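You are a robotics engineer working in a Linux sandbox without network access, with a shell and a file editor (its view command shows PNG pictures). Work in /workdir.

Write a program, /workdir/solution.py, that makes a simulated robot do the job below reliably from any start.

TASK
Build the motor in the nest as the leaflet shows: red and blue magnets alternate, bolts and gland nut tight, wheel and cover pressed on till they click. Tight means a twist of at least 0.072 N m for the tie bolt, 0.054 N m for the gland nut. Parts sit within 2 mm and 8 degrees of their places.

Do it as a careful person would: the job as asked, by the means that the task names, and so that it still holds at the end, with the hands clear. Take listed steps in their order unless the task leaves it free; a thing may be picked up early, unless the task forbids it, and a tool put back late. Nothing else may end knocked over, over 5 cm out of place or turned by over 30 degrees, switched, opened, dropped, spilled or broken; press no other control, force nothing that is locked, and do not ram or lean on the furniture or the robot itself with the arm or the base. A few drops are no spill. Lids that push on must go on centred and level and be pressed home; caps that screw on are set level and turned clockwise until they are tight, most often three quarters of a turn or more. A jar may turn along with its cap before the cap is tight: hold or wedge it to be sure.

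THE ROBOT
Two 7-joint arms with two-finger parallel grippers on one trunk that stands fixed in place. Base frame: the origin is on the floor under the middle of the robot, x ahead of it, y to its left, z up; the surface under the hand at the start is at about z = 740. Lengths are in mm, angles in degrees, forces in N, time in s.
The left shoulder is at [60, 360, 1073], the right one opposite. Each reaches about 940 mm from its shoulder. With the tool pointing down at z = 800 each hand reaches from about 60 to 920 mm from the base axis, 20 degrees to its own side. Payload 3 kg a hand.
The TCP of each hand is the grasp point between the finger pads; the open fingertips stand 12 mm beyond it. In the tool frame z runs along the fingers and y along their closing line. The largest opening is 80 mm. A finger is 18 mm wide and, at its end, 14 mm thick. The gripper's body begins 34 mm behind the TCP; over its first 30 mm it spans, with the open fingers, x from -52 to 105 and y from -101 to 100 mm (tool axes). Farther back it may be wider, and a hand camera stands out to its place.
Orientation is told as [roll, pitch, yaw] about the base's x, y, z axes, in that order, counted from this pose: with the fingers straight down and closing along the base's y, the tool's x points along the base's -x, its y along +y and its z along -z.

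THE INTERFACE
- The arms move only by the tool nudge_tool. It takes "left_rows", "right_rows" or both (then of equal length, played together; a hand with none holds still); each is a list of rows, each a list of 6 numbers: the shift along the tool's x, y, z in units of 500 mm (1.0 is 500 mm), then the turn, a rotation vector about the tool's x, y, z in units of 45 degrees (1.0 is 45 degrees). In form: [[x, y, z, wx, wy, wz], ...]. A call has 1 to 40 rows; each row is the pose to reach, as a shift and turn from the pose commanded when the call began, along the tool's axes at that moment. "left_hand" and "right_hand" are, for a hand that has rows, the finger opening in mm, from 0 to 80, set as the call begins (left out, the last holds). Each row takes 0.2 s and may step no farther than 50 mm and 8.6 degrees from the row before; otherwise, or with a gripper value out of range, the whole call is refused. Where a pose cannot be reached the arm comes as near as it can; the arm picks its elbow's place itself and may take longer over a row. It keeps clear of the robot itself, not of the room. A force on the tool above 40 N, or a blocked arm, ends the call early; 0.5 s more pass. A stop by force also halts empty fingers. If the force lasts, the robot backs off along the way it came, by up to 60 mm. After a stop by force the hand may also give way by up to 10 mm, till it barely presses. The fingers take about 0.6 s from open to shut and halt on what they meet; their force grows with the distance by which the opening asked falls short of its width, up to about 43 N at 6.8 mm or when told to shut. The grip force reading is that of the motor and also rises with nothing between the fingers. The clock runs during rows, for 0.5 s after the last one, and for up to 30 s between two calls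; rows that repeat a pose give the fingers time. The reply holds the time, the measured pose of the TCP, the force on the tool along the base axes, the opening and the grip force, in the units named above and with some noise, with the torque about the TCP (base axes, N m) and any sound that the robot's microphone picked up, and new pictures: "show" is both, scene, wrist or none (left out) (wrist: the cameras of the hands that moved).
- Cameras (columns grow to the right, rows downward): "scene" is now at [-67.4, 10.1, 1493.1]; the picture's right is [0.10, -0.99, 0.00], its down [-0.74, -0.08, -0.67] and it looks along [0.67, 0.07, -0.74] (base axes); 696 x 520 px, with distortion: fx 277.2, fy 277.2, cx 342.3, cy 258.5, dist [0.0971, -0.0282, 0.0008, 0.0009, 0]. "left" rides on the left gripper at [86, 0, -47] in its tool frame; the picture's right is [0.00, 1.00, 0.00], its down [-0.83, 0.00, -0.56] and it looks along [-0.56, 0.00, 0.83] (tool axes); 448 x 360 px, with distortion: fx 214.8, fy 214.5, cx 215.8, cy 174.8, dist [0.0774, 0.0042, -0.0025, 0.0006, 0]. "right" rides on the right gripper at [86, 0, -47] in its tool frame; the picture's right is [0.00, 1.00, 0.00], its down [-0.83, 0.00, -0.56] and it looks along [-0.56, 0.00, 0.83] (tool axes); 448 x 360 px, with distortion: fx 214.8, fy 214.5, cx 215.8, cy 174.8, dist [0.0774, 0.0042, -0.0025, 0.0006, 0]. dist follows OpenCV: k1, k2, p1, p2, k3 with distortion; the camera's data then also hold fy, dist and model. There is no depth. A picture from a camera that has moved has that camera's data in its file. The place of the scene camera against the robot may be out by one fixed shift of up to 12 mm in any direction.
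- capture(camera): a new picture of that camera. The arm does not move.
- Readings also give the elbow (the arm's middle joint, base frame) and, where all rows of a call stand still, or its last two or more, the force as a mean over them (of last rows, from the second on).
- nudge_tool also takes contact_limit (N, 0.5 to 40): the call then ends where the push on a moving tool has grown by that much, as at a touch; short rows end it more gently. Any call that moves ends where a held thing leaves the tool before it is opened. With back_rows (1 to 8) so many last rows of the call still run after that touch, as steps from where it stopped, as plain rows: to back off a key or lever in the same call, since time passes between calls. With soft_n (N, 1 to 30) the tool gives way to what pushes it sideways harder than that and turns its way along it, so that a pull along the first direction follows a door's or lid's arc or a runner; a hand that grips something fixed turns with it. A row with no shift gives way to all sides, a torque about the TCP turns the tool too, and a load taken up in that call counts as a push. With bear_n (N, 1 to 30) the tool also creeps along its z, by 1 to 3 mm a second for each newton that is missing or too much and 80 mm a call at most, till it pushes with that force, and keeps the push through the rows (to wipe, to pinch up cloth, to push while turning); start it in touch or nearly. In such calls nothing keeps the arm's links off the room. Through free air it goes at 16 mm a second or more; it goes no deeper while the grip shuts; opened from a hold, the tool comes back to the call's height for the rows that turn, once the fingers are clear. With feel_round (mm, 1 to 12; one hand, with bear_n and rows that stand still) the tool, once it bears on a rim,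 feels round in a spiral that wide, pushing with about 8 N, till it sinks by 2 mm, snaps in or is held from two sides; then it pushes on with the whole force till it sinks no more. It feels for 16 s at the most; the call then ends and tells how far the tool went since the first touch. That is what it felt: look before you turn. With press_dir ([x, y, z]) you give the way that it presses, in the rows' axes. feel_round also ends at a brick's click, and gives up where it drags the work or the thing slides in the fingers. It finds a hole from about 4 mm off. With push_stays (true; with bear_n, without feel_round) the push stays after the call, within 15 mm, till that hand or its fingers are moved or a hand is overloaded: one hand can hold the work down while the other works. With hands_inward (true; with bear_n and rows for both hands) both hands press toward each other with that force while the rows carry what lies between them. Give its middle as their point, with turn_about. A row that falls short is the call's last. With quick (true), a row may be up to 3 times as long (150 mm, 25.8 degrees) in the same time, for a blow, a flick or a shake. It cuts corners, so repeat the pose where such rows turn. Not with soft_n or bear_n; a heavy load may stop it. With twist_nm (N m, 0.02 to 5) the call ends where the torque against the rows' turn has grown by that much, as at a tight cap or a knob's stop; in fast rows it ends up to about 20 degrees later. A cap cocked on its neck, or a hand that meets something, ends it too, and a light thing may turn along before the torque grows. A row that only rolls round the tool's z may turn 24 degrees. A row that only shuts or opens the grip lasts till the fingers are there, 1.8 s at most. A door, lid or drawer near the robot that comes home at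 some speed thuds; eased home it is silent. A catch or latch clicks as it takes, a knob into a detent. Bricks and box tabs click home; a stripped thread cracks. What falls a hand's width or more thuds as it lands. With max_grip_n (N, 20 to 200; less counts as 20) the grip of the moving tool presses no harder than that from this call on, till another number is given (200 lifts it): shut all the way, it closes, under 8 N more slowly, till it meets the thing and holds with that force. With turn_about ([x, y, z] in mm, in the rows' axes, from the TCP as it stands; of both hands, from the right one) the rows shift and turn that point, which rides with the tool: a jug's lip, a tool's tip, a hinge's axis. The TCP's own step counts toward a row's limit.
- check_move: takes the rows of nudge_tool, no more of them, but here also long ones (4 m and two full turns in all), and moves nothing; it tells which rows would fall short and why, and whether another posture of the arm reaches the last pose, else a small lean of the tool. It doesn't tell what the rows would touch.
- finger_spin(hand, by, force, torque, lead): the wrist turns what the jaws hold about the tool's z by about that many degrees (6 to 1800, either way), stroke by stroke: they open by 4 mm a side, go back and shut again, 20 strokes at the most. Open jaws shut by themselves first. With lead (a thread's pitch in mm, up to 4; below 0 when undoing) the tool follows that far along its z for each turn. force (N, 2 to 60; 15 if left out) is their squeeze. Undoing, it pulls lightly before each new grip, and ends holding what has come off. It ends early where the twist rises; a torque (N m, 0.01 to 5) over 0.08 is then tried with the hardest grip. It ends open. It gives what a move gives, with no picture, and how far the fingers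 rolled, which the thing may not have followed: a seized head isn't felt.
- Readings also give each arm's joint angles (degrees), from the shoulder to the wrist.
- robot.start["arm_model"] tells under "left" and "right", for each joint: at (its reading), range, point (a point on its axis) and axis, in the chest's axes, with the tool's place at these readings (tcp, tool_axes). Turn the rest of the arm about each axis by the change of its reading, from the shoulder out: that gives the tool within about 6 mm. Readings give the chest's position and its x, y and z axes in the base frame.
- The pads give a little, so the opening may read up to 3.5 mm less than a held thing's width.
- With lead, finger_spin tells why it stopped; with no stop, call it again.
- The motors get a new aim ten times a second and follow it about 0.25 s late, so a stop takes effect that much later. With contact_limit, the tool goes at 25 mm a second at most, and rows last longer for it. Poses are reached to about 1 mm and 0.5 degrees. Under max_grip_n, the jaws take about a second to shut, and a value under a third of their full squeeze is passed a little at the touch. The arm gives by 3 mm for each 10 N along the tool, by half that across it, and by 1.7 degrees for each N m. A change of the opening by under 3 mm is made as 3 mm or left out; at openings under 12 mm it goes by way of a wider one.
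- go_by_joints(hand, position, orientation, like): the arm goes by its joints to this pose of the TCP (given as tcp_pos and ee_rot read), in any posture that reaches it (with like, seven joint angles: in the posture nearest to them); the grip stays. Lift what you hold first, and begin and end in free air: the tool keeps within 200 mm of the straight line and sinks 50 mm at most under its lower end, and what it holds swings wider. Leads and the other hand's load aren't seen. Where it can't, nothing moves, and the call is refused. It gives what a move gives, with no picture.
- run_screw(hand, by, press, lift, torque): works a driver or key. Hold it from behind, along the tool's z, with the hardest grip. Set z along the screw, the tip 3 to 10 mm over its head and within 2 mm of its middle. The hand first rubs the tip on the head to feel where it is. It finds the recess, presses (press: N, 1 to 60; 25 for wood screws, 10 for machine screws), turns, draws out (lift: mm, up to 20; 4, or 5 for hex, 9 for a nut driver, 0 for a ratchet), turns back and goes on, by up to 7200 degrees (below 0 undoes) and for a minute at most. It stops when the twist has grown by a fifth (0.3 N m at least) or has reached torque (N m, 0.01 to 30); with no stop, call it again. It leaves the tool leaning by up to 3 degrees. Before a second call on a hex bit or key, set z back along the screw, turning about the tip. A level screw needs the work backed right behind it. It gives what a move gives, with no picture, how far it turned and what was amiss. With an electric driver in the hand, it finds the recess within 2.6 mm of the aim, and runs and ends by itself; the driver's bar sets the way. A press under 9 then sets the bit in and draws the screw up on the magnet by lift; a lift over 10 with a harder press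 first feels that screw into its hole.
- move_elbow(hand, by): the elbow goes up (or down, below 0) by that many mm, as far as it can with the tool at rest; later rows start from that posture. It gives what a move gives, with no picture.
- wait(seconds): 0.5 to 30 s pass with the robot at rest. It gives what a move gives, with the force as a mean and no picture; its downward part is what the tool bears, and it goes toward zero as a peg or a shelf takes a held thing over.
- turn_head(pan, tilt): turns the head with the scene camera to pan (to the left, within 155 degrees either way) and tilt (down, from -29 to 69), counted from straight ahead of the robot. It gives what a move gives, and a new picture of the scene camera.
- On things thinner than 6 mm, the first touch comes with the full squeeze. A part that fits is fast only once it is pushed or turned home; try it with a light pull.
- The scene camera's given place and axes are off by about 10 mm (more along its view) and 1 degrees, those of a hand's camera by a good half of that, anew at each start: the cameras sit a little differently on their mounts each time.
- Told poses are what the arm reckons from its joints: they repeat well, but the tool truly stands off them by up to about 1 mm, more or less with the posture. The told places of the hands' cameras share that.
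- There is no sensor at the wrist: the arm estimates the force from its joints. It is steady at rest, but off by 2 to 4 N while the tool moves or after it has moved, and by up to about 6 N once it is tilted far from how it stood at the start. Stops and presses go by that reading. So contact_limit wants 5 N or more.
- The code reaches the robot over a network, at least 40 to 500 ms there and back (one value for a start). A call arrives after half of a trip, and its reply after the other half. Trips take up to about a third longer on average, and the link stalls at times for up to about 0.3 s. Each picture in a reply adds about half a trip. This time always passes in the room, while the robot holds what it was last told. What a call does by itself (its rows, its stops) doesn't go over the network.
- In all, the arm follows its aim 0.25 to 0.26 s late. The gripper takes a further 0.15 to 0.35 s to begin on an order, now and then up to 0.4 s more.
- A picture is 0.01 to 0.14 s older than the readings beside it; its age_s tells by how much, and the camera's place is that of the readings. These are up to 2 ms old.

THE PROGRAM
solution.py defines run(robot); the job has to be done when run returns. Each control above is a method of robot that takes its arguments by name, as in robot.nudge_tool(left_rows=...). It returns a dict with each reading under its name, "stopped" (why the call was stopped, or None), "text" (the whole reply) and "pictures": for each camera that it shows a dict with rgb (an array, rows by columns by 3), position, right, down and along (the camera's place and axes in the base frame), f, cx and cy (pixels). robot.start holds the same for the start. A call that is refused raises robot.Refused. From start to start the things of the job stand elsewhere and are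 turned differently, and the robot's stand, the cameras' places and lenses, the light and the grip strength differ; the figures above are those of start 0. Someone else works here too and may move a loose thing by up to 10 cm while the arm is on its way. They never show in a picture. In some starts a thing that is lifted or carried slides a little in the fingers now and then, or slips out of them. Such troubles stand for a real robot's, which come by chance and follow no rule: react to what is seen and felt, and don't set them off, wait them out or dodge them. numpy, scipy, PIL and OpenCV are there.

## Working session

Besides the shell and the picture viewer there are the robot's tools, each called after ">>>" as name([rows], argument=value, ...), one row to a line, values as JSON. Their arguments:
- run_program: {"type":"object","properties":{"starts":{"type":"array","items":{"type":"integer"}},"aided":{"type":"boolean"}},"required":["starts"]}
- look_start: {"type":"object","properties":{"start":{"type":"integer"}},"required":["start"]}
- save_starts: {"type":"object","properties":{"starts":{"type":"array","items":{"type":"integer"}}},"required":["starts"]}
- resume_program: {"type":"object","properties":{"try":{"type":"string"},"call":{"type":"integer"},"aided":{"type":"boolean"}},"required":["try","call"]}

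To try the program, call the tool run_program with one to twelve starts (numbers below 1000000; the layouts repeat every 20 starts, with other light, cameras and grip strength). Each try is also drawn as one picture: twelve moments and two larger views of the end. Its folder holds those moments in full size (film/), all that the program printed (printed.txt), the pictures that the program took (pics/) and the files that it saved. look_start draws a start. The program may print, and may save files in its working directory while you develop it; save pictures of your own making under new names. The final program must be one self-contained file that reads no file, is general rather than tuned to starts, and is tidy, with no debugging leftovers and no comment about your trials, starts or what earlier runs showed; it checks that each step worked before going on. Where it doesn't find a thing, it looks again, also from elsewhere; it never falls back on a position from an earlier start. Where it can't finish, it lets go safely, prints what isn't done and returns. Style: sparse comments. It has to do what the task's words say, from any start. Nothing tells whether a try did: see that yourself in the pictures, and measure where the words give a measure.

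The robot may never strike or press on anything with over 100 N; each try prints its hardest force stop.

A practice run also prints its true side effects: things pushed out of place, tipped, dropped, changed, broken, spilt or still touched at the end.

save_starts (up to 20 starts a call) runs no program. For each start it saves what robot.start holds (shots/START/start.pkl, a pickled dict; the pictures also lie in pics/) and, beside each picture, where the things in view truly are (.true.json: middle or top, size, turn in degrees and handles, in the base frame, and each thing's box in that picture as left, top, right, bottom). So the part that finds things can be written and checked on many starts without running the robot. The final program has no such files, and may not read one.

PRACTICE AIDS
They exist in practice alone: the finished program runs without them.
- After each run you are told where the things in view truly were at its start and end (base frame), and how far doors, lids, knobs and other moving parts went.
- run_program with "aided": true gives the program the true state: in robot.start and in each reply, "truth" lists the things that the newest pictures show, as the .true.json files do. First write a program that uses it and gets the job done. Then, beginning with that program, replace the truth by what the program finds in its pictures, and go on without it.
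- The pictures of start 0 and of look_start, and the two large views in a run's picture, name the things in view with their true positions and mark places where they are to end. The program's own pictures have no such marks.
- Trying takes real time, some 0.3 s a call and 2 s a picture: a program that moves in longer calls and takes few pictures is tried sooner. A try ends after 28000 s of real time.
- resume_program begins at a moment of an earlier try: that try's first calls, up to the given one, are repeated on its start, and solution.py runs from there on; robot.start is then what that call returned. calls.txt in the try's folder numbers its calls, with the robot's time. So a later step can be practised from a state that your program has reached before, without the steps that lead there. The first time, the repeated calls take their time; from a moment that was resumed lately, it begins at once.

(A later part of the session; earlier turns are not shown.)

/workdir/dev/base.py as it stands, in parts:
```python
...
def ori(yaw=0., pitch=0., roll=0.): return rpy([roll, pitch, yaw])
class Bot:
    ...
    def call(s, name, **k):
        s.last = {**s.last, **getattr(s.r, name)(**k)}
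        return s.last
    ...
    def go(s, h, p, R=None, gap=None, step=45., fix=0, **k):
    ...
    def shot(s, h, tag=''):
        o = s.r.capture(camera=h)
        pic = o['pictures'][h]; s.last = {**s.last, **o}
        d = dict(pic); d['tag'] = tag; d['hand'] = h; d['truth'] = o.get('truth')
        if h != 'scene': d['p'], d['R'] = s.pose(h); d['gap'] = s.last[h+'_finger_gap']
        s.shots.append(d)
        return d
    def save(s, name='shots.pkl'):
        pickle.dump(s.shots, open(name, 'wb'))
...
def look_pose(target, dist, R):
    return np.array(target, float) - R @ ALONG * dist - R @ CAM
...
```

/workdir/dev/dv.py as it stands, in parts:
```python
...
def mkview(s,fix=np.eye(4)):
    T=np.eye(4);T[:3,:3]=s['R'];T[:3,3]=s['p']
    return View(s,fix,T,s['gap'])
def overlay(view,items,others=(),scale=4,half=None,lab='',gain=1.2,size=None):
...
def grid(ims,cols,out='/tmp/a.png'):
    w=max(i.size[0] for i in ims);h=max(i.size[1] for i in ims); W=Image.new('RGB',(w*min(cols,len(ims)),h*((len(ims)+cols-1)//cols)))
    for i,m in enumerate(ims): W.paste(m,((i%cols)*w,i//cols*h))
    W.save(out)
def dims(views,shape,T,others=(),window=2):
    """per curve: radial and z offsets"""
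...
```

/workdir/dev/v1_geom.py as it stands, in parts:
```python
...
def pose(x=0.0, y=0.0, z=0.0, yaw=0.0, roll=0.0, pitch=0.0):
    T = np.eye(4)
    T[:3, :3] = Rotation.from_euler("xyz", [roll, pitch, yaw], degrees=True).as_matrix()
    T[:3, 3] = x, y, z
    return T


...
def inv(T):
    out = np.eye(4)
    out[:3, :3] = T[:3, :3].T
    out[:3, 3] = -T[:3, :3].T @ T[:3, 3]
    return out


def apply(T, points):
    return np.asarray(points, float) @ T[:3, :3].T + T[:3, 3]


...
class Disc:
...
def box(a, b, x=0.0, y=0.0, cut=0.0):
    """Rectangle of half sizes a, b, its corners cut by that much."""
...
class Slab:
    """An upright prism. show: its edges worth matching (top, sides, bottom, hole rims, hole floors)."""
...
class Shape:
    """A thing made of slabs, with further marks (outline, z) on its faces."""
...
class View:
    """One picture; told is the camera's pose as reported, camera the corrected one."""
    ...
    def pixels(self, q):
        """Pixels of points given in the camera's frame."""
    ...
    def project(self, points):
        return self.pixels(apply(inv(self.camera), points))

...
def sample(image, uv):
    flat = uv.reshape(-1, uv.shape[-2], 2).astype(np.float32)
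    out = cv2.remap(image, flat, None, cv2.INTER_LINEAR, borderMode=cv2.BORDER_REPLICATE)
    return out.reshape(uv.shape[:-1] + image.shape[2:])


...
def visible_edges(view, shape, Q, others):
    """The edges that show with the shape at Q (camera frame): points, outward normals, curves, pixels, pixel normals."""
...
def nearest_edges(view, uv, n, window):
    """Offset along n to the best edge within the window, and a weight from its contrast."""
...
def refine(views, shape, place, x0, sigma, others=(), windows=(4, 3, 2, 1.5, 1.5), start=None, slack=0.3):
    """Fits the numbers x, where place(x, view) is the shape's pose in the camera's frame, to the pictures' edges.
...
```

View /tmp/a.png

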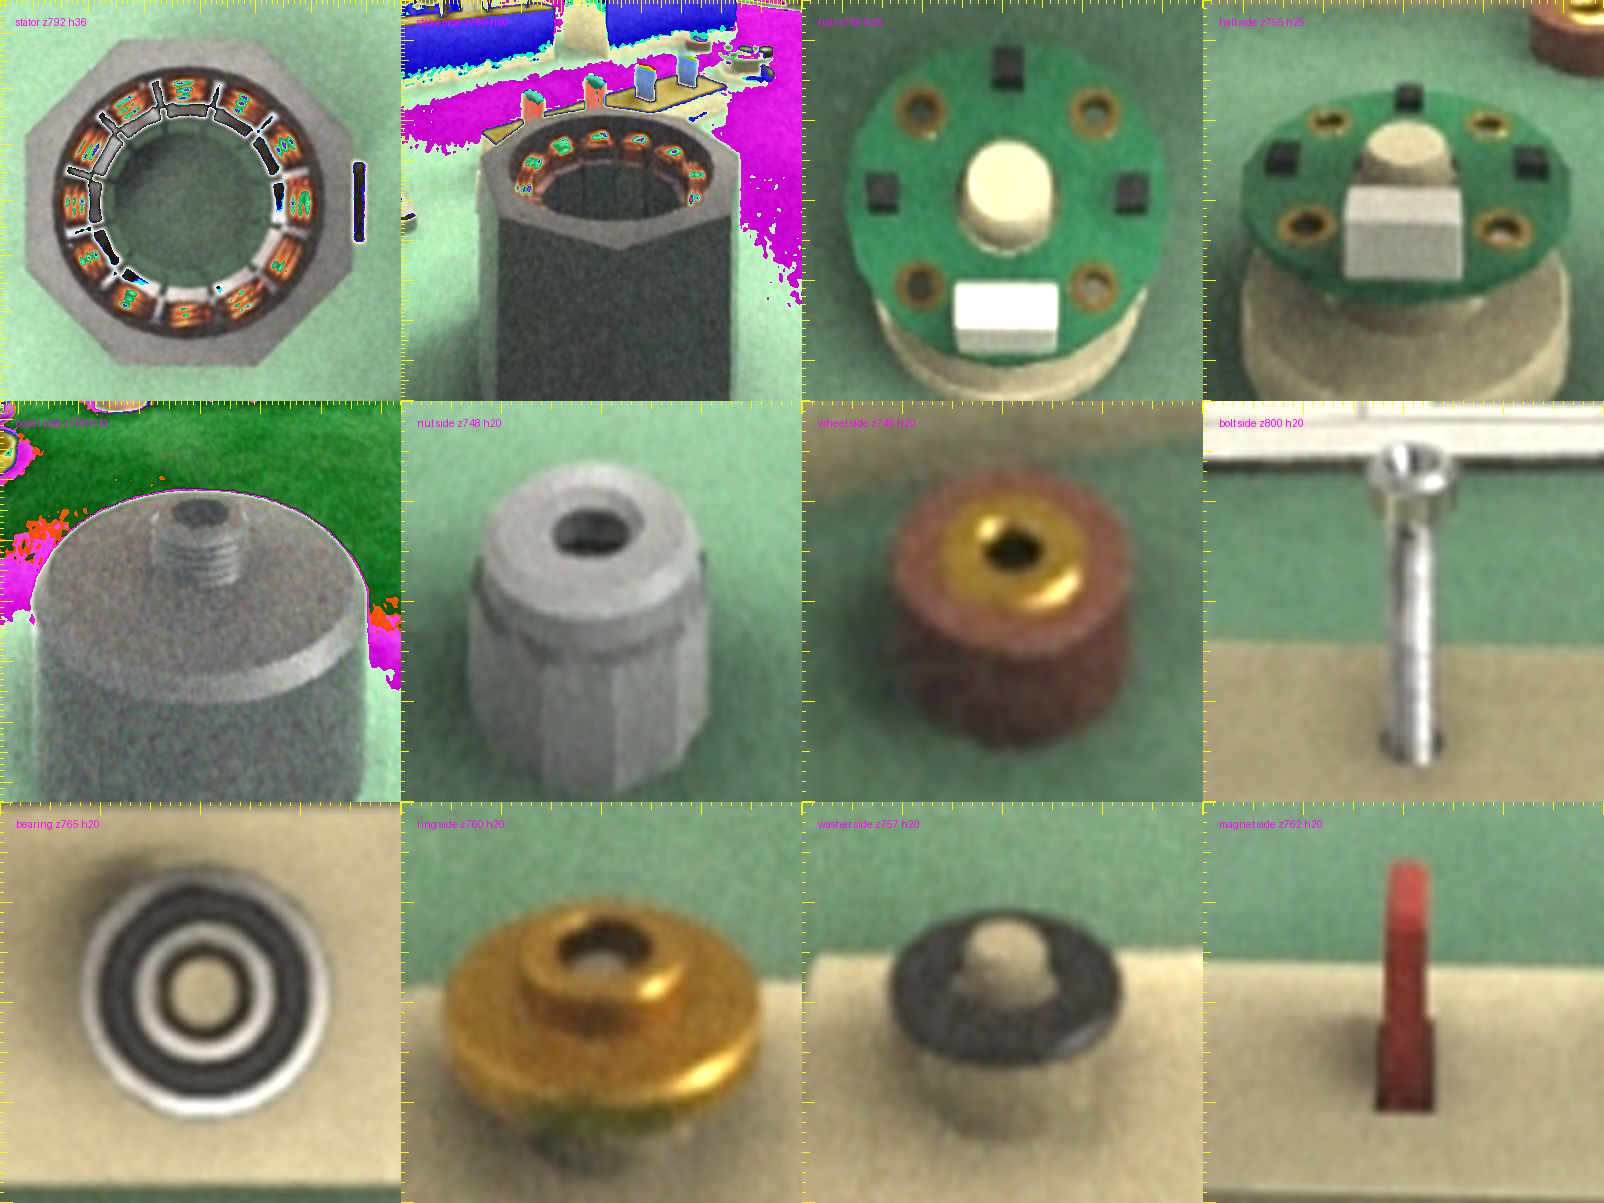

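```bash
cd /workdir/dev; cat > v2_parts.py <<'E'


# ---------------------------------------------------------------- the kit (mm; z = 0 is a thing's underside)

def corners(d):
    return [(d, d), (-d, d), (-d, -d), (d, -d)]


BOLT_HOLES = corners(23.5)
SLOTS = [(11.8, 0.0), (0.0, 11.8), (-11.8, 0.0), (0.0, -11.8)]

NEST = Shape(Slab(box(61, 61), 0, 6, "t"),
             Slab(box(42.5, 42.5, cut=6), 6, 40, "ts", [(Disc(19.5), 36.2), Disc(5.3)]),
             *(Slab(box(*((4.6, 6.5, s * 35, t * 20.7) if k else (6.5, 4.6, t * 20.7, s * 35))), 40, 45)
               for k in (0, 1) for s in (-1, 1) for t in (-1, 1)),
             marks=[(Disc(19.5), 40), (Disc(5.3), 36.2)], step=2.0)
FLANGE = Shape(Slab(box(30, 30, cut=3), 0, 10, "tsb", [(Disc(13.2), 5), Disc(7)]),
               Slab(Disc(24.7), 10, 13.5, "", [Disc(13.6)]),
               marks=[(Disc(14.2), 13.5), (Disc(7), 5), (Disc(24), 13.5), *((Disc(2.3, *c), 10) for c in BOLT_HOLES)])
SHIELD = Shape(Slab(box(30, 30, cut=3), 0, 12, "tsb", [Disc(6)]),
               Slab(Disc(24), 12, 16, "th", [Disc(22)]),
               *(Slab(Disc(2.6, *c), 12, 17) for c in corners(11.3)),
               *(Slab(Disc(1.3, *c), 17, 23.5) for c in corners(11.3)),
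               marks=[(Disc(6), 12), *((Disc(2.7, *c), 12) for c in BOLT_HOLES)])
ROTOR = Shape(Slab(Disc(4.8), 0, 42), Slab(Disc(16.5), 42, 76, "tsb"), Slab(Disc(4.8), 76, 107, "s"),
              Slab(Disc(3), 107, 115),
              marks=[(box(6.2, 2.2, x, y) if y else box(2.2, 6.2, x, y), 76) for x, y in SLOTS], step=1.0)
STATOR = Shape(Slab(box(30, 30, cut=17), 0, 52, "tsbh", [Disc(24.8)]), Slab(Disc(24.8), 4, 44, "", [Disc(17.5)]),
               Slab(box(2, 8, -32), 30, 42), step=1.6)
BEARING = Shape(Slab(Disc(13), 0, 8, "tb", [Disc(5)]), marks=[(Disc(10.8), 8), (Disc(7), 8), (Disc(5.3), 8)])
RING = Shape(Slab(Disc(16), 0, 3, "tb"), Slab(Disc(8), 3, 8, "th", [Disc(5.2)]))
WASHER = Shape(Slab(Disc(11.8), 0, 1.6, "th", [Disc(5.6)]))
MAGNET = Shape(Slab(box(6, 2), 0, 29.5, "ts"), step=0.7)
BOLT = Shape(Slab(Disc(2.4), 0, 66, "s"), Slab(Disc(4.4), 66, 70, "tsb"), step=0.7)
BOARD = Shape(Slab(Disc(20.5), 0, 1.6, "t", [Disc(6.5)]), Slab(box(3, 6.5, -16), 1.6, 7.6, "t"),
              marks=[(Disc(3.2, *c), 1.6) for c in corners(11.3)])
WHEEL = Shape(Slab(Disc(12), 0, 9, "tsb"), Slab(Disc(6.5), 9, 10, "h", [Disc(3)]), step=1.0)
COVER = Shape(Slab(Disc(26.5), 0, 21, "tsb"), Slab(Disc(25), 21, 23), Slab(Disc(7.5), 23, 32, "th", [Disc(4.8)]),
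              step=1.6)
NUT = Shape(Slab(Disc(11.9), 0, 11, "sb"), Slab(Disc(11), 11, 16, "th", [Disc(4)]), step=1.0)
E
cat > t2.py <<'E'
from dv import *
FIX=pickle.load(open('fix16.pkl','rb'))
S=pickle.load(open('../runs/005_start16/shots.pkl','rb'))
import sys
L=[('FLANGE',[7,8,9,10],(412,68,740.6,-48)),('SHIELD',[13,14,12],(508,291,740.6,-47)),('ROTOR',[29,30,31,32],(725,112,740.6,91)),('STATOR',[33,34,35,36,37,38],(430,-134,740,210)),
('BEARING',[23,24,25,26],(650,219,757.6,0)),('RING',[20,21,22,23,24],(650,277,757.6,0)),('WASHER',[17,18,20,21],(650,335,757.6,0)),('MAGNET',[41,42,34,40],(520,-202,744,0)),('BOLT',[43,44],(675,-177,744,0)),
('BOARD',[46,47,48,57],(535,-360,757,0)),('WHEEL',[46,47,57,58,48],(610,-397,740,0)),('COVER',[49,50,51,52],(451,-458,740,0)),('NUT',[53,54,55,56],(323,-277,740,0))]
ims=[]
for n,idx,p in L:
    sh=globals()[n]; V=[mkview(S[i],FIX[S[i]['hand']]) for i in idx]; T0=pose(*p)
    f=refine(V,sh,lambda x,v:inv(v.camera)@T0@pose(*x),np.zeros(4),[3,3,.3,3 if n in('FLANGE','SHIELD','ROTOR','STATOR','BOARD','MAGNET') else .01],slack=.5)
    T=T0@pose(*f.x); print(n,T[:3,3]-T0[:3,3],round(f.x[3],2),round(f.score,2))
    if len(sys.argv)>1: dims(V,sh,T,window=2.5)
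    ims.append(overlay(V[1 if n not in('MAGNET','SHIELD','WASHER','RING','BOARD','WHEEL') else 0],[(sh,T)],size=320,lab=n,gain=1.5))
grid(ims,5)
E
python3 t2.py 1
```

```text
FLANGE [0.64 0.22 0.2 ] 0.16 0.64
   curve 0 r~14.2 z~13.5 n=288 dr=+0.03 dz=-0.11 w=0.87 fit=0.52
   curve 1 r~7.0 z~5.0 n=108 dr=+0.22 dz=+1.09 w=0.90 fit=0.58
   curve 2 r~24.0 z~13.5 n=496 dr=+0.03 dz=+0.36 w=0.71 fit=0.29
   curve 3 r~33.4 z~10.0 n=45 dr=-0.20 dz=-0.09 w=0.95 fit=0.66
   curve 4 r~33.3 z~10.0 n=48 dr=-0.17 dz=-0.10 w=0.96 fit=0.59
   curve 5 r~33.3 z~10.0 n=48 dr=-0.08 dz=+0.10 w=0.97 fit=0.56
   curve 6 r~33.3 z~10.0 n=48 dr=-0.18 dz=+0.09 w=0.97 fit=0.73
   curve 7 r~33.7 z~10.0 n=706 dr=-0.12 dz=+0.05 w=0.90 fit=0.54
   curve 8 r~33.7 z~0.0 n=269 dr=+0.10 dz=-0.26 w=0.48 fit=0.09
   curve 9 r~40.4 z~4.6 n=30 dr=-0.13 dz=-0.00 w=0.65 fit=0.17
SHIELD [ 0.33 -0.42  0.85] 0.39 0.55
   curve 0 r~6.0 z~12.0 n=55 dr=-0.02 dz=+0.47 w=0.94 fit=0.58
   curve 1 r~33.6 z~12.0 n=21 dr=-0.18 dz=-0.02 w=0.91 fit=0.58
   curve 2 r~33.3 z~12.0 n=24 dr=-0.18 dz=+0.11 w=0.96 fit=0.71
   curve 3 r~33.3 z~12.0 n=24 dr=-0.27 dz=+0.21 w=0.97 fit=0.54
   curve 4 r~33.4 z~12.0 n=34 dr=-0.09 dz=-0.13 w=0.96 fit=0.59
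   curve 5 r~33.9 z~12.0 n=368 dr=-0.14 dz=+0.09 w=0.83 fit=0.58
   curve 6 r~33.8 z~0.0 n=186 dr=-0.48 dz=-0.45 w=0.47 fit=0.25
   curve 7 r~24.0 z~16.0 n=245 dr=-0.13 dz=-0.10 w=0.78 fit=0.31
   curve 8 r~22.0 z~16.0 n=221 dr=-0.45 dz=-0.27 w=0.91 fit=0.26
   curve 9 r~40.4 z~5.5 n=30 dr=-0.03 dz=-0.00 w=0.56 fit=0.29
ROTOR [ 0.68 -0.49  0.64] -0.02 0.55
   curve 0 r~12.3 z~76.0 n=96 dr=-0.09 dz=+0.40 w=0.94 fit=0.60
   curve 1 r~12.3 z~76.0 n=96 dr=-0.11 dz=+0.37 w=0.95 fit=0.68
   curve 2 r~12.4 z~76.0 n=91 dr=+0.02 dz=+0.12 w=0.95 fit=0.47
   curve 3 r~12.9 z~76.0 n=44 dr=+0.05 dz=-0.14 w=0.82 fit=0.57
   curve 4 r~16.5 z~76.0 n=371 dr=-0.03 dz=-0.14 w=0.73 fit=0.43
   curve 5 r~16.5 z~42.0 n=193 dr=-0.66 dz=+1.35 w=0.60 fit=0.28
   curve 6 r~16.5 z~58.8 n=176 dr=-0.26 dz=-0.00 w=0.74 fit=0.33
   curve 7 r~4.8 z~91.2 n=160 dr=-0.05 dz=-0.00 w=0.76 fit=0.26
STATOR [-1.61 -1.44 -0.62] -0.45 0.65
   curve 0 r~30.9 z~52.0 n=696 dr=-0.33 dz=-0.07 w=0.80 fit=0.43
   curve 1 r~30.9 z~0.0 n=260 dr=-0.38 dz=+0.01 w=0.71 fit=0.40
   curve 2 r~24.8 z~52.0 n=576 dr=-0.01 dz=+0.01 w=0.90 fit=0.57
   curve 3 r~32.7 z~26.2 n=220 dr=-0.34 dz=-0.00 w=0.75 fit=0.44
BEARING [ 0.49 -0.53 -0.38] 0.0 0.61
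   curve 0 r~10.8 z~8.0 n=224 dr=-0.12 dz=-0.16 w=0.97 fit=0.44
   curve 1 r~7.0 z~8.0 n=144 dr=-0.09 dz=-0.11 w=0.97 fit=0.48
   curve 2 r~5.3 z~8.0 n=96 dr=-0.44 dz=-0.07 w=0.96 fit=0.42
   curve 3 r~13.0 z~8.0 n=272 dr=-0.23 dz=-0.23 w=0.86 fit=0.30
   curve 4 r~13.0 z~0.0 n=106 dr=-0.27 dz=+0.44 w=0.64 fit=0.42
RING [ 0.7  -0.39  0.05] -0.0 0.51
   curve 0 r~16.0 z~3.0 n=385 dr=+0.03 dz=+0.11 w=0.79 fit=0.37
   curve 1 r~16.0 z~0.0 n=200 dr=-0.15 dz=+0.41 w=0.73 fit=0.44
   curve 2 r~8.0 z~8.0 n=200 dr=-0.03 dz=+0.25 w=0.64 fit=0.21
   curve 3 r~5.2 z~8.0 n=120 dr=-0.41 dz=-0.51 w=0.90 fit=0.44
WASHER [ 0.19 -0.25 -0.49] -0.0 0.65
   curve 0 r~11.8 z~1.6 n=240 dr=+0.21 dz=-0.13 w=0.94 fit=0.52
   curve 1 r~5.6 z~1.6 n=112 dr=-0.68 dz=-0.03 w=0.83 fit=0.33
MAGNET [-0.08 -0.43 -0.26] -0.7 0.58
   curve 0 r~3.9 z~29.5 n=144 dr=+0.06 dz=-0.25 w=0.89 fit=0.50
   curve 1 r~6.3 z~14.6 n=216 dr=-0.09 dz=-0.00 w=0.74 fit=0.37
BOLT [-0.15 -0.45 -0.1 ] -0.0 0.38
   curve 0 r~4.4 z~70.0 n=72 dr=-0.05 dz=-0.24 w=0.87 fit=0.42
   curve 1 r~4.4 z~66.0 n=45 dr=-0.18 dz=+0.14 w=0.64 fit=0.28
   curve 2 r~2.4 z~31.5 n=236 dr=-0.11 dz=-0.00 w=0.35 fit=0.22
   curve 3 r~4.4 z~68.0 n=12 dr=+0.04 dz=+0.00 w=0.88 fit=0.43
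BOARD [-0.18 -0.39  0.19] 0.12 0.55
   curve 0 r~16.1 z~1.6 n=64 dr=-0.43 dz=-0.09 w=0.85 fit=0.35
   curve 1 r~16.0 z~1.6 n=52 dr=-0.18 dz=+0.33 w=0.82 fit=0.26
   curve 2 r~16.1 z~1.6 n=64 dr=-0.06 dz=+0.20 w=0.83 fit=0.27
   curve 3 r~16.1 z~1.6 n=64 dr=+0.07 dz=-0.16 w=0.83 fit=0.36
   curve 4 r~20.5 z~1.6 n=408 dr=-0.24 dz=+0.08 w=0.73 fit=0.34
   curve 5 r~16.5 z~7.6 n=96 dr=-0.34 dz=-0.04 w=0.97 fit=0.51
WHEEL [-0.11 -0.67  0.52] -0.0 0.56
   curve 0 r~12.0 z~9.0 n=360 dr=-0.10 dz=+0.15 w=0.74 fit=0.33
   curve 1 r~12.0 z~0.0 n=201 dr=-0.10 dz=+0.15 w=0.85 fit=0.47
   curve 2 r~3.0 z~10.0 n=80 dr=-0.06 dz=-0.48 w=0.96 fit=0.48
   curve 3 r~12.0 z~4.0 n=50 dr=-0.08 dz=+0.00 w=0.74 fit=0.32
COVER [0.99 0.33 0.09] -0.0 0.51
   curve 0 r~26.5 z~21.0 n=333 dr=+0.17 dz=+0.38 w=0.70 fit=0.45
   curve 1 r~26.5 z~0.0 n=135 dr=+0.34 dz=-0.29 w=0.55 fit=0.41
   curve 2 r~7.5 z~32.0 n=112 dr=+0.16 dz=+0.33 w=0.54 fit=0.18
   curve 3 r~4.8 z~32.0 n=64 dr=+0.02 dz=+0.08 w=0.76 fit=0.47
   curve 4 r~26.5 z~10.6 n=54 dr=+0.14 dz=-0.00 w=0.56 fit=0.33
NUT [ 0.25  1.12 -1.03] -0.0 0.57
   curve 0 r~11.9 z~0.0 n=131 dr=-0.25 dz=+0.80 w=0.69 fit=0.38
   curve 1 r~11.0 z~16.0 n=272 dr=-0.02 dz=-0.32 w=0.83 fit=0.43
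   curve 2 r~4.0 z~16.0 n=96 dr=-0.27 dz=-0.36 w=0.97 fit=0.58
   curve 3 r~11.9 z~5.5 n=42 dr=-0.07 dz=-0.00 w=0.87 fit=0.54
```

View /tmp/a.png

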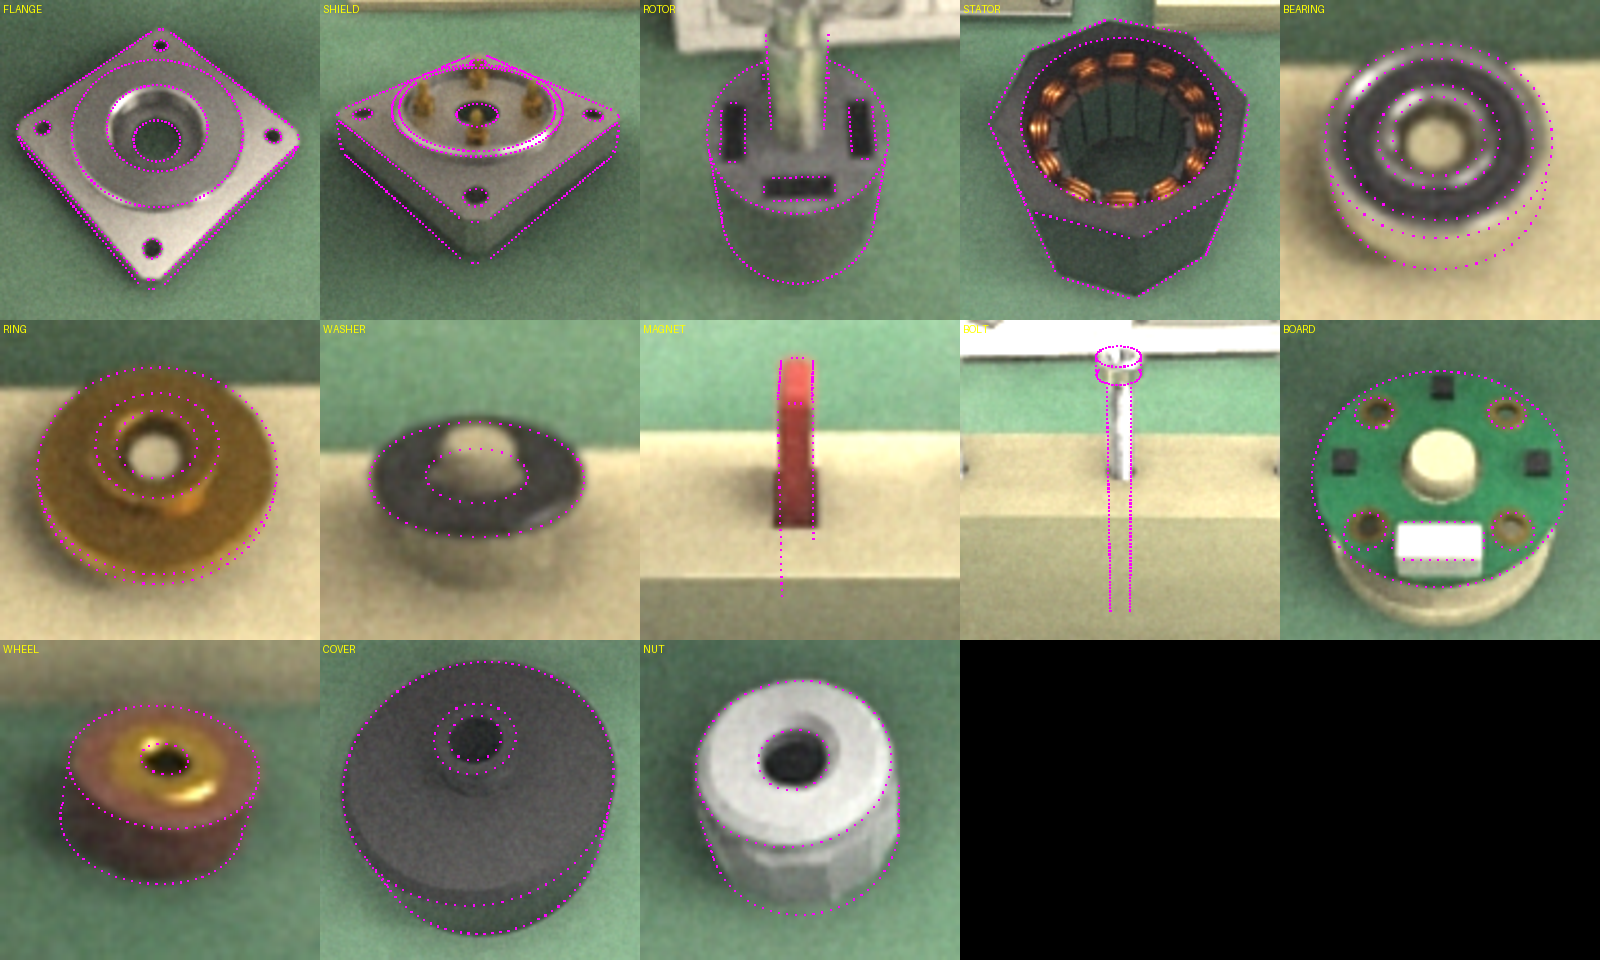

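```bash
cd /workdir/dev
cat > t3.py <<'E'
from dv import *
FIX=pickle.load(open('fix16.pkl','rb'))
S=pickle.load(open('../runs/005_start16/shots.pkl','rb'))
V=[mkview(s,FIX[s['hand']]) for s in S]
def tri(obs):
    A=np.zeros((3,3));b=np.zeros(3)
    for k,uv in obs:
        v=V[k];c=v.camera[:3,3]
        K=np.array([[v.f[0],0,v.c[0]],[0,v.f[1],v.c[1]],[0,0,1]]); n=cv2.undistortPoints(np.array([447-uv[0],359-uv[1]],float).reshape(-1,1,2),K,v.dist).ravel()
        d=v.camera[:3,:3]@np.r_[n,1];d/=np.linalg.norm(d);M=np.eye(3)-np.outer(d,d);A+=M;b+=M@c
    return np.linalg.solve(A,b)-[570,-50,740]
print('drv hole',tri([(59,(190,243)),(60,(647-448,234)),(61,(1097-896,253))]))
print('yel hole',tri([(59,(267,243)),(60,(709-448,254)),(61,(1159-896,235))]))
print('stand near-left',tri([(59,(131,259)),(60,(598-448,260)),(61,(1058-896,289))]))
print('stand near-right',tri([(59,(326,260)),(60,(751-448,295)),(61,(1208-896,245))]))
print('stand far-right',tri([(59,(310,232)),(60,(772-448,254))]))
print('drv top',tri([(59,(186,94)),(61,(1087-896,89)),(62,(149,555-360))]))
print('yel top',tri([(59,(273,128)),(60,(713-448,125)),(62,(296,583-360))]))
print('drv body bottom',tri([(59,(189,203)),(60,(645-448,196)),(61,(1093-896,208))]))
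def boxfit(idx,x0,cut=0):
    x=np.array(x0,float)
    for win in (8,6,4,3,2,2):
        mk=lambda x:Shape(Slab(box(x[2],x[3],x[0],x[1],cut),0,x[4],'ts'),step=2)
        rows=[]
        for k in idx:
            v=V[k];Q=inv(v.camera)@pose(570,-50,740);P,N,ids,uv,n=visible_edges(v,mk(x),Q,())
            if len(P)<4: continue
            r,w=nearest_edges(v,uv,n,win)
            D=[np.tile([1.,0,0],(len(P),1)),np.tile([0,1.,0],(len(P),1)),np.sign(N)*[1,0,0]*(abs(N)>.1),np.sign(N)*[0,1,0]*(abs(N)>.1),np.tile([0,0,1.],(len(P),1))]
            rows.append(np.c_[np.array([((v.pixels(apply(Q,P+.01*d))-uv)*n).sum(1)/.01 for d in D]).T,r,w])
        M=np.vstack(rows);s=np.zeros(5)
        for _ in range(5):
            w=M[:,6]/(1+((M[:,5]-M[:,:5]@s)/(.4*win))**2)**2;s=np.linalg.solve(M[:,:5].T@(M[:,:5]*w[:,None])+np.eye(5),M[:,:5].T@(w*M[:,5]))
        x+=s
    print(x,w.mean()); return mk(x)
B=[boxfit([17,18,21,22,23,24,25,13],[80,298,20,112,6]),boxfit([34,35,41,42,38,3,40],[-50,-170,15,72,18]),boxfit([43,44,41,3,35],[105,-145,14,72,46]),boxfit([59,60,61,62,57],[115,-360,28,82,60]),boxfit([27,28,29,9,14,2],[68,125,22,22,42],4)]
T=pose(570,-50,740)
grid([overlay(V[k],[(b,T)],size=320) for k,b in zip([13,42,43,60,28],B)],5)
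E
python3 t3.py
```

```text
drv hole [ 100.56 -307.08   70.12]
yel hole [ 100.83 -393.61   69.25]
stand near-left [  68.   -259.85   58.83]
stand near-right [  68.97 -444.83   63.01]
stand far-right [ 121.33 -448.16   76.84]
drv top [ 103.5  -305.58  229.02]
yel top [ 100.21 -395.55  196.8 ]
drv body bottom [ 101.81 -305.4   117.38]
[ 80.86 297.69  21.87 109.8    7.76] 0.5635008610173422
[ -49.75 -170.33   16.19   71.83   15.65] 0.6196508989203454
[ 105.34 -145.73   13.97   71.88   45.83] 0.5514657810476828
[ 100.93 -366.25   35.37   78.61   70.66] 0.5335496243219613
[ 71.24 124.86  21.14  25.99  44.11] 0.52095439976707
```

View /tmp/a.png

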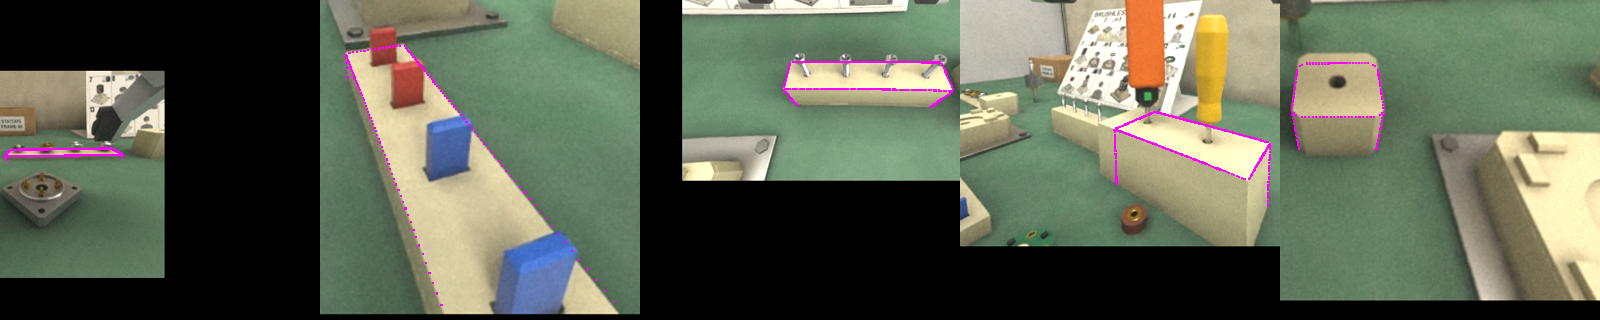

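```bash
cd /workdir/dev; sed -i 's/\[115,-360,28,82,60\]/[100,-350,35,92,70]/; s/\[68,125,22,22,42\],4/[75,125,26,26,44],5/; /^print(/d' t3.py; python3 t3.py
cat > e1.py <<'E'
def run(robot):
    np.set_printoptions(precision=2,suppress=True,linewidth=150)
    b = Bot(robot)
    b.go('left',[450,420,1100],ori())
    b.go('right',[480,-355,1100],ori())
    def sh(h,tag,c): 
        b.call('wait',seconds=1); s=b.shot(h,tag); s['c']=c; s['other']=b.pose('left' if h=='right' else 'right')
    for yaw,pitch,c,d in [(0,-45,[670,-355,880],210),(40,-45,[670,-355,880],210),(-40,-45,[670,-355,880],210)]:
        R=ori(yaw,pitch); b.go('right',look_pose(c,d,R),R); sh('right','drv',c)
    b.go('right',[520,-355,1050],ori())
    for p in ([640,-355,1020],[670,-355,1000]):
        b.go('right',p,ori()); sh('right','drvtop',[670,-355,960])
    b.go('right',[500,-355,1050],ori())
    b.go('right',[480,-200,1000],ori(90,-50))
    b.go('left',[480,60,1000],ori(0))
    sh('right','hand',[480,60,1050])
    b.go('left',[480,60,1000],ori(-90)); sh('right','hand',[480,60,1050])
    b.go('left',[480,60,1000],ori(-90),gap=0); sh('right','hand',[480,60,1050]); sh('left','closed',[480,60,1000])
    b.go('left',[480,-90,1000],ori(-90),gap=20); sh('right','hand',[480,-90,1010])
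    b.go('left',[480,60,1000],ori(-90)); b.go('left',[480,60,1000],ori(0));b.go('left',[480,-60,1000],ori(0)); sh('right','hand',[480,-60,1010])
    b.save()
E
cat base.py e1.py > ../solution.py
```

```text
[ 80.86 297.69  21.87 109.8    7.76] 0.5635008610173422
[ -49.75 -170.33   16.19   71.83   15.65] 0.6196508989203454
[ 105.34 -145.73   13.97   71.88   45.83] 0.5514657810476828
[ 100.93 -349.75   35.32   95.12   70.71] 0.6291832122760018
[ 76.09 124.89  26.07  26.09  44.08] 0.6972799661585137
```

>>> run_program(starts=[16])

```text
start 16: the program ran to its end; ended at 67 s after 39 calls; force stops 0; side effects: none; picture: runs/007_start16/film.png
truly, at the start (base frame, mm): front flange middle [412.0, 68.0, 747.0], turned -48.0 degrees; wound stator middle [430.0, -134.0, 766.0], turned 120.0 degrees; rear shield middle [508.0, 291.0, 752.0], turned -47.0 degrees; slotted rotor middle [725.0, 112.0, 797.0], turned 91.0 degrees; sealed bearing middle [650.0, 161.0, 761.0], turned -90.0 degrees; sealed bearing middle [650.0, 219.0, 761.0], turned -90.0 degrees; balance ring middle [650.0, 277.0, 761.0], turned -90.0 degrees; preload washer middle [650.0, 335.0, 758.0], turned -90.0 degrees; red magnet middle [520.0, -166.0, 759.0], turned -90.0 degrees; blue magnet middle [520.0, -238.0, 759.0], turned -90.0 degrees; red magnet middle [520.0, -202.0, 759.0], turned -90.0 degrees; blue magnet middle [520.0, -274.0, 759.0], turned -90.0 degrees; hall board middle [535.0, -360.0, 761.0], turned -90.0 degrees; tie bolt middle [675.0, -141.0, 779.0], turned -90.0 degrees; tie bolt middle [675.0, -177.0, 779.0], turned -90.0 degrees; tie bolt middle [675.0, -213.0, 779.0], turned -90.0 degrees
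truly, at the end (base frame, mm): front flange middle [412.0, 68.0, 747.0], turned -48.0 degrees; wound stator middle [430.0, -134.0, 766.0], turned 120.0 degrees; rear shield middle [508.0, 291.0, 752.0], turned -47.0 degrees; slotted rotor middle [725.0, 112.0, 797.0], turned 91.0 degrees; sealed bearing middle [650.0, 161.0, 761.0], turned -90.0 degrees; sealed bearing middle [650.0, 219.0, 761.0], turned -90.0 degrees; balance ring middle [650.0, 277.0, 761.0], turned -90.0 degrees; preload washer middle [650.0, 335.0, 758.0], turned -90.0 degrees; red magnet middle [520.0, -166.0, 759.0], turned -90.0 degrees; hall board middle [535.0, -360.0, 761.0], turned -90.0 degrees; tie bolt middle [675.0, -141.0, 779.0], turned -90.0 degrees; tie bolt middle [675.0, -177.0, 779.0], turned -90.0 degrees; tie bolt middle [675.0, -213.0, 779.0], turned -90.0 degrees; tie bolt middle [675.0, -249.0, 779.0], turned -90.0 degrees; encoder wheel middle [610.0, -397.0, 745.0], turned 138.0 degrees; encoder cover middle [451.0, -458.0, 756.0], turned 88.0 degrees
truly, parts that move: way bar (green end pushed in: it drives in; red: o slides from -5 (shut) to 5 (open) mm: 5 at the start, 5 to 5 on the way, 5 at the end
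```

```bash
cd /workdir/dev
cat > t4.py <<'E'
from dv import *
FIX=pickle.load(open('fix16.pkl','rb'))
S=pickle.load(open('../runs/007_start16/shots.pkl','rb'))
V=[mkview(s,FIX[s['hand']]) for s in S]
def plane(v,o,ex,ey,w,h,res,lab=''):
    A,B=np.meshgrid(np.arange(-w,w,res),np.arange(h,-h,-res)); P=np.array(o)+A[...,None]*np.array(ex)+B[...,None]*np.array(ey)
    im=Image.fromarray(np.clip(sample(v.image,v.project(P))*1.3,0,255).astype('uint8')); d=ImageDraw.Draw(im)
    for t in range(-w//10*10,w,10): d.line([((t+w)/res,0),((t+w)/res,14 if t%50==0 else 6)],fill=(255,0,255))
    for t in range(-h//10*10,h,10): d.line([(0,(h-t)/res),(14 if t%50==0 else 6,(h-t)/res)],fill=(255,0,255))
    d.text((18,18),lab,fill=(255,0,0)); return im
ims=[plane(V[0],(670,-355,890),(0,-1,0),(0,0,1),60,100,.4,'drv z890'),plane(V[2],(670,-355,890),(1,0,0),(0,0,1),60,100,.4,'drv xz'),plane(V[4],(670,-355,969),(0,-1,0),(1,0,0),30,50,.2,'top')]
W=Image.new('RGB',(1650,900))
for i,m in enumerate(ims): W.paste(m,(300*i,0))
W.paste(plane(V[5],(480,60,1060),(1,0,0),(0,0,1),150,100,.4,'hand side'),(900,0))
for i,k in enumerate((7,8,9)): W.paste(Image.fromarray(S[k]['rgb'][::-1,::-1]),(450*i,520))
W.save('/tmp/a.png')
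E
python3 t4.py
```

```text
(no output)
```

View /tmp/a.png

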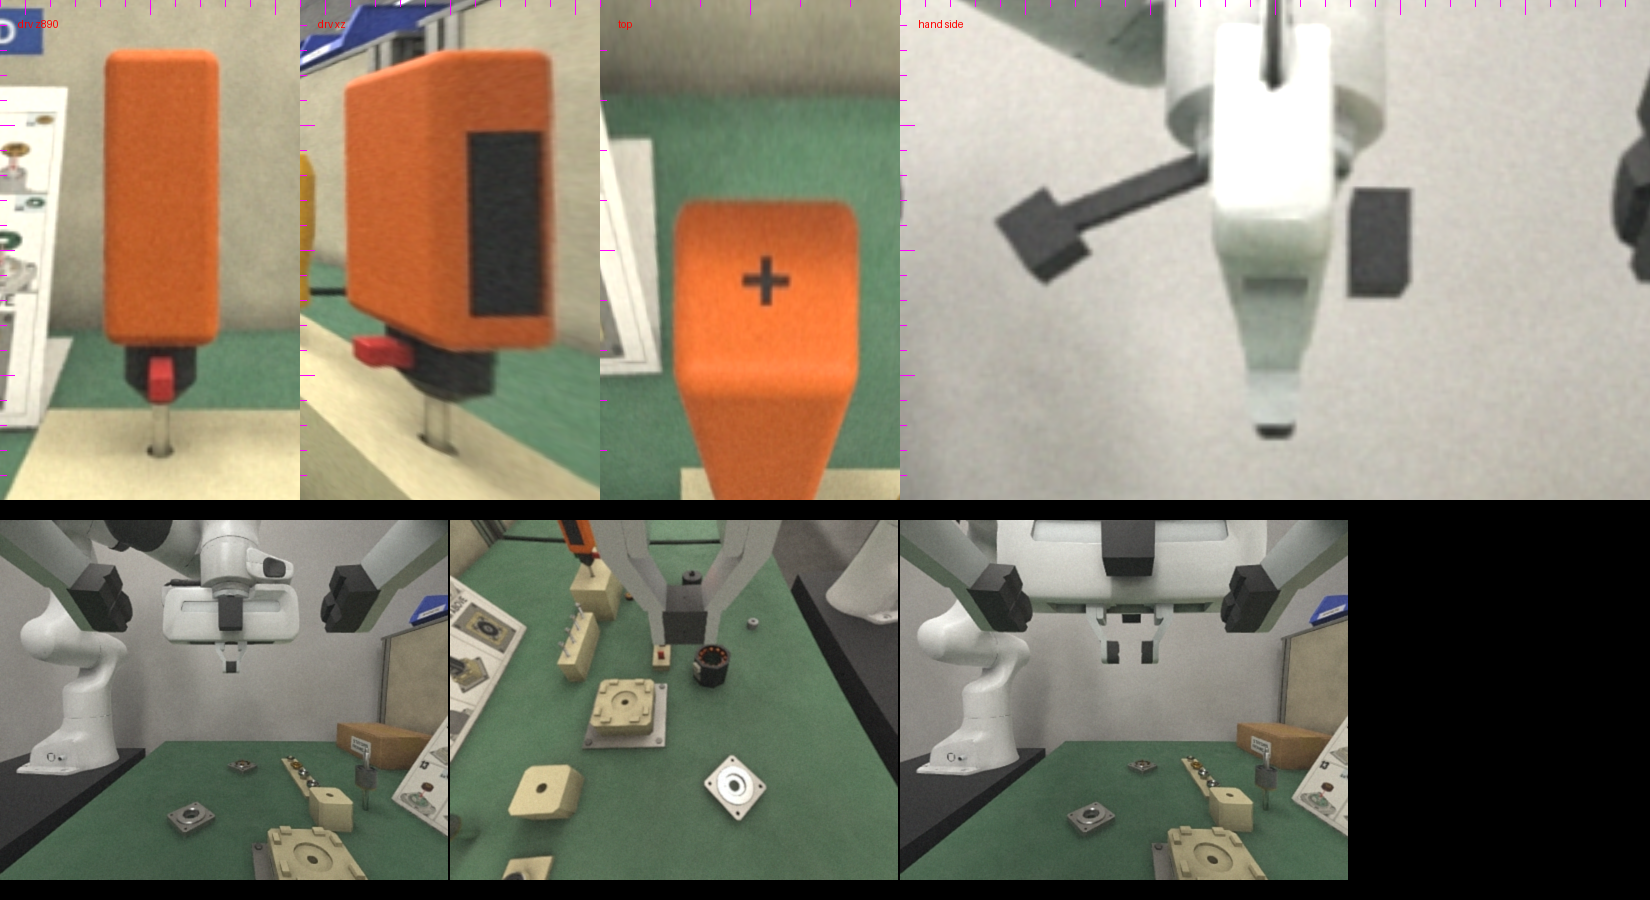

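```bash
cd /workdir/dev
cat > t5.py <<'E'
from dv import *
import json
NESTS={}
for s in range(20):
    h=[t for t in json.load(open(f'../shots/{s}/pics/000_scene.true.json'))['things']+json.load(open(f'../shots/{s}/pics/000_right.true.json'))['things'] if t['name']=='hall board'][0]['centre']
    NESTS[s]=np.array([h[0]+35,h[1]+310,740])
pickle.dump(NESTS,open('nests.pkl','wb'))
A,B=np.meshgrid(np.arange(800,-700,-3.),np.arange(500,-450,-3.))
st=[]
for s in range(20):
    v=View(pickle.load(open(f'../shots/{s}/start.pkl','rb'))['pictures']['scene'])
    im=sample(v.image,v.project(np.dstack([B,A,0*A])+NESTS[s])); st.append(im)
st=np.array(st); g=(st[...,1]>1.12*st[...,0])&(st[...,1]>1.02*st[...,2])
ims=[Image.fromarray(np.median(st,0).astype('uint8')),Image.fromarray((g.mean(0)*255).astype('uint8')).convert('RGB'),Image.fromarray(st[0].astype('uint8'))]
for im in ims:
    d=ImageDraw.Draw(im)
    for y in range(-600,800,100): d.text(((800-y)/3-8,0),str(y),fill=(255,0,0)); d.line([((800-y)/3,10),((800-y)/3,18)],fill=(255,0,0))
    for x in range(-400,500,100): d.text((8,(500-x)/3-5),str(x),fill=(255,0,0)); d.line([(0,(500-x)/3),(6,(500-x)/3)],fill=(255,0,0))
grid(ims,3)
S=pickle.load(open('../runs/006_start16/shots.pkl','rb'))[3:]+pickle.load(open('../runs/007_start16/shots.pkl','rb'))
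for h in('left','right'):
    M=[];y=[];E=[]
    for s in S:
        if s['hand']==h: M.append(np.c_[s['R'],np.eye(3)]);y.append(s['position']-s['p']);E.append(Rotation.from_matrix(s['R'].T@np.array([s['right'],s['down'],s['along']]).T).as_euler('xyz',degrees=True))
    M=np.vstack(M);y=np.concatenate(y);x=np.linalg.lstsq(M,y,rcond=None)[0];print(h,x,np.std(M@x-y),np.mean(E,0),np.std(E,0))
E
python3 t5.py
```

```text
left [ 85.84  -0.02 -47.37   0.16  -0.22  -0.05] 0.2030876741184319 [-34.27   0.03  90.04] [0.05 0.07 0.04]
right [ 85.78   0.03 -47.2   -0.74   0.06  -1.33] 0.14247251181481704 [-34.26  -0.03  90.03] [0.05 0.08 0.04]
```

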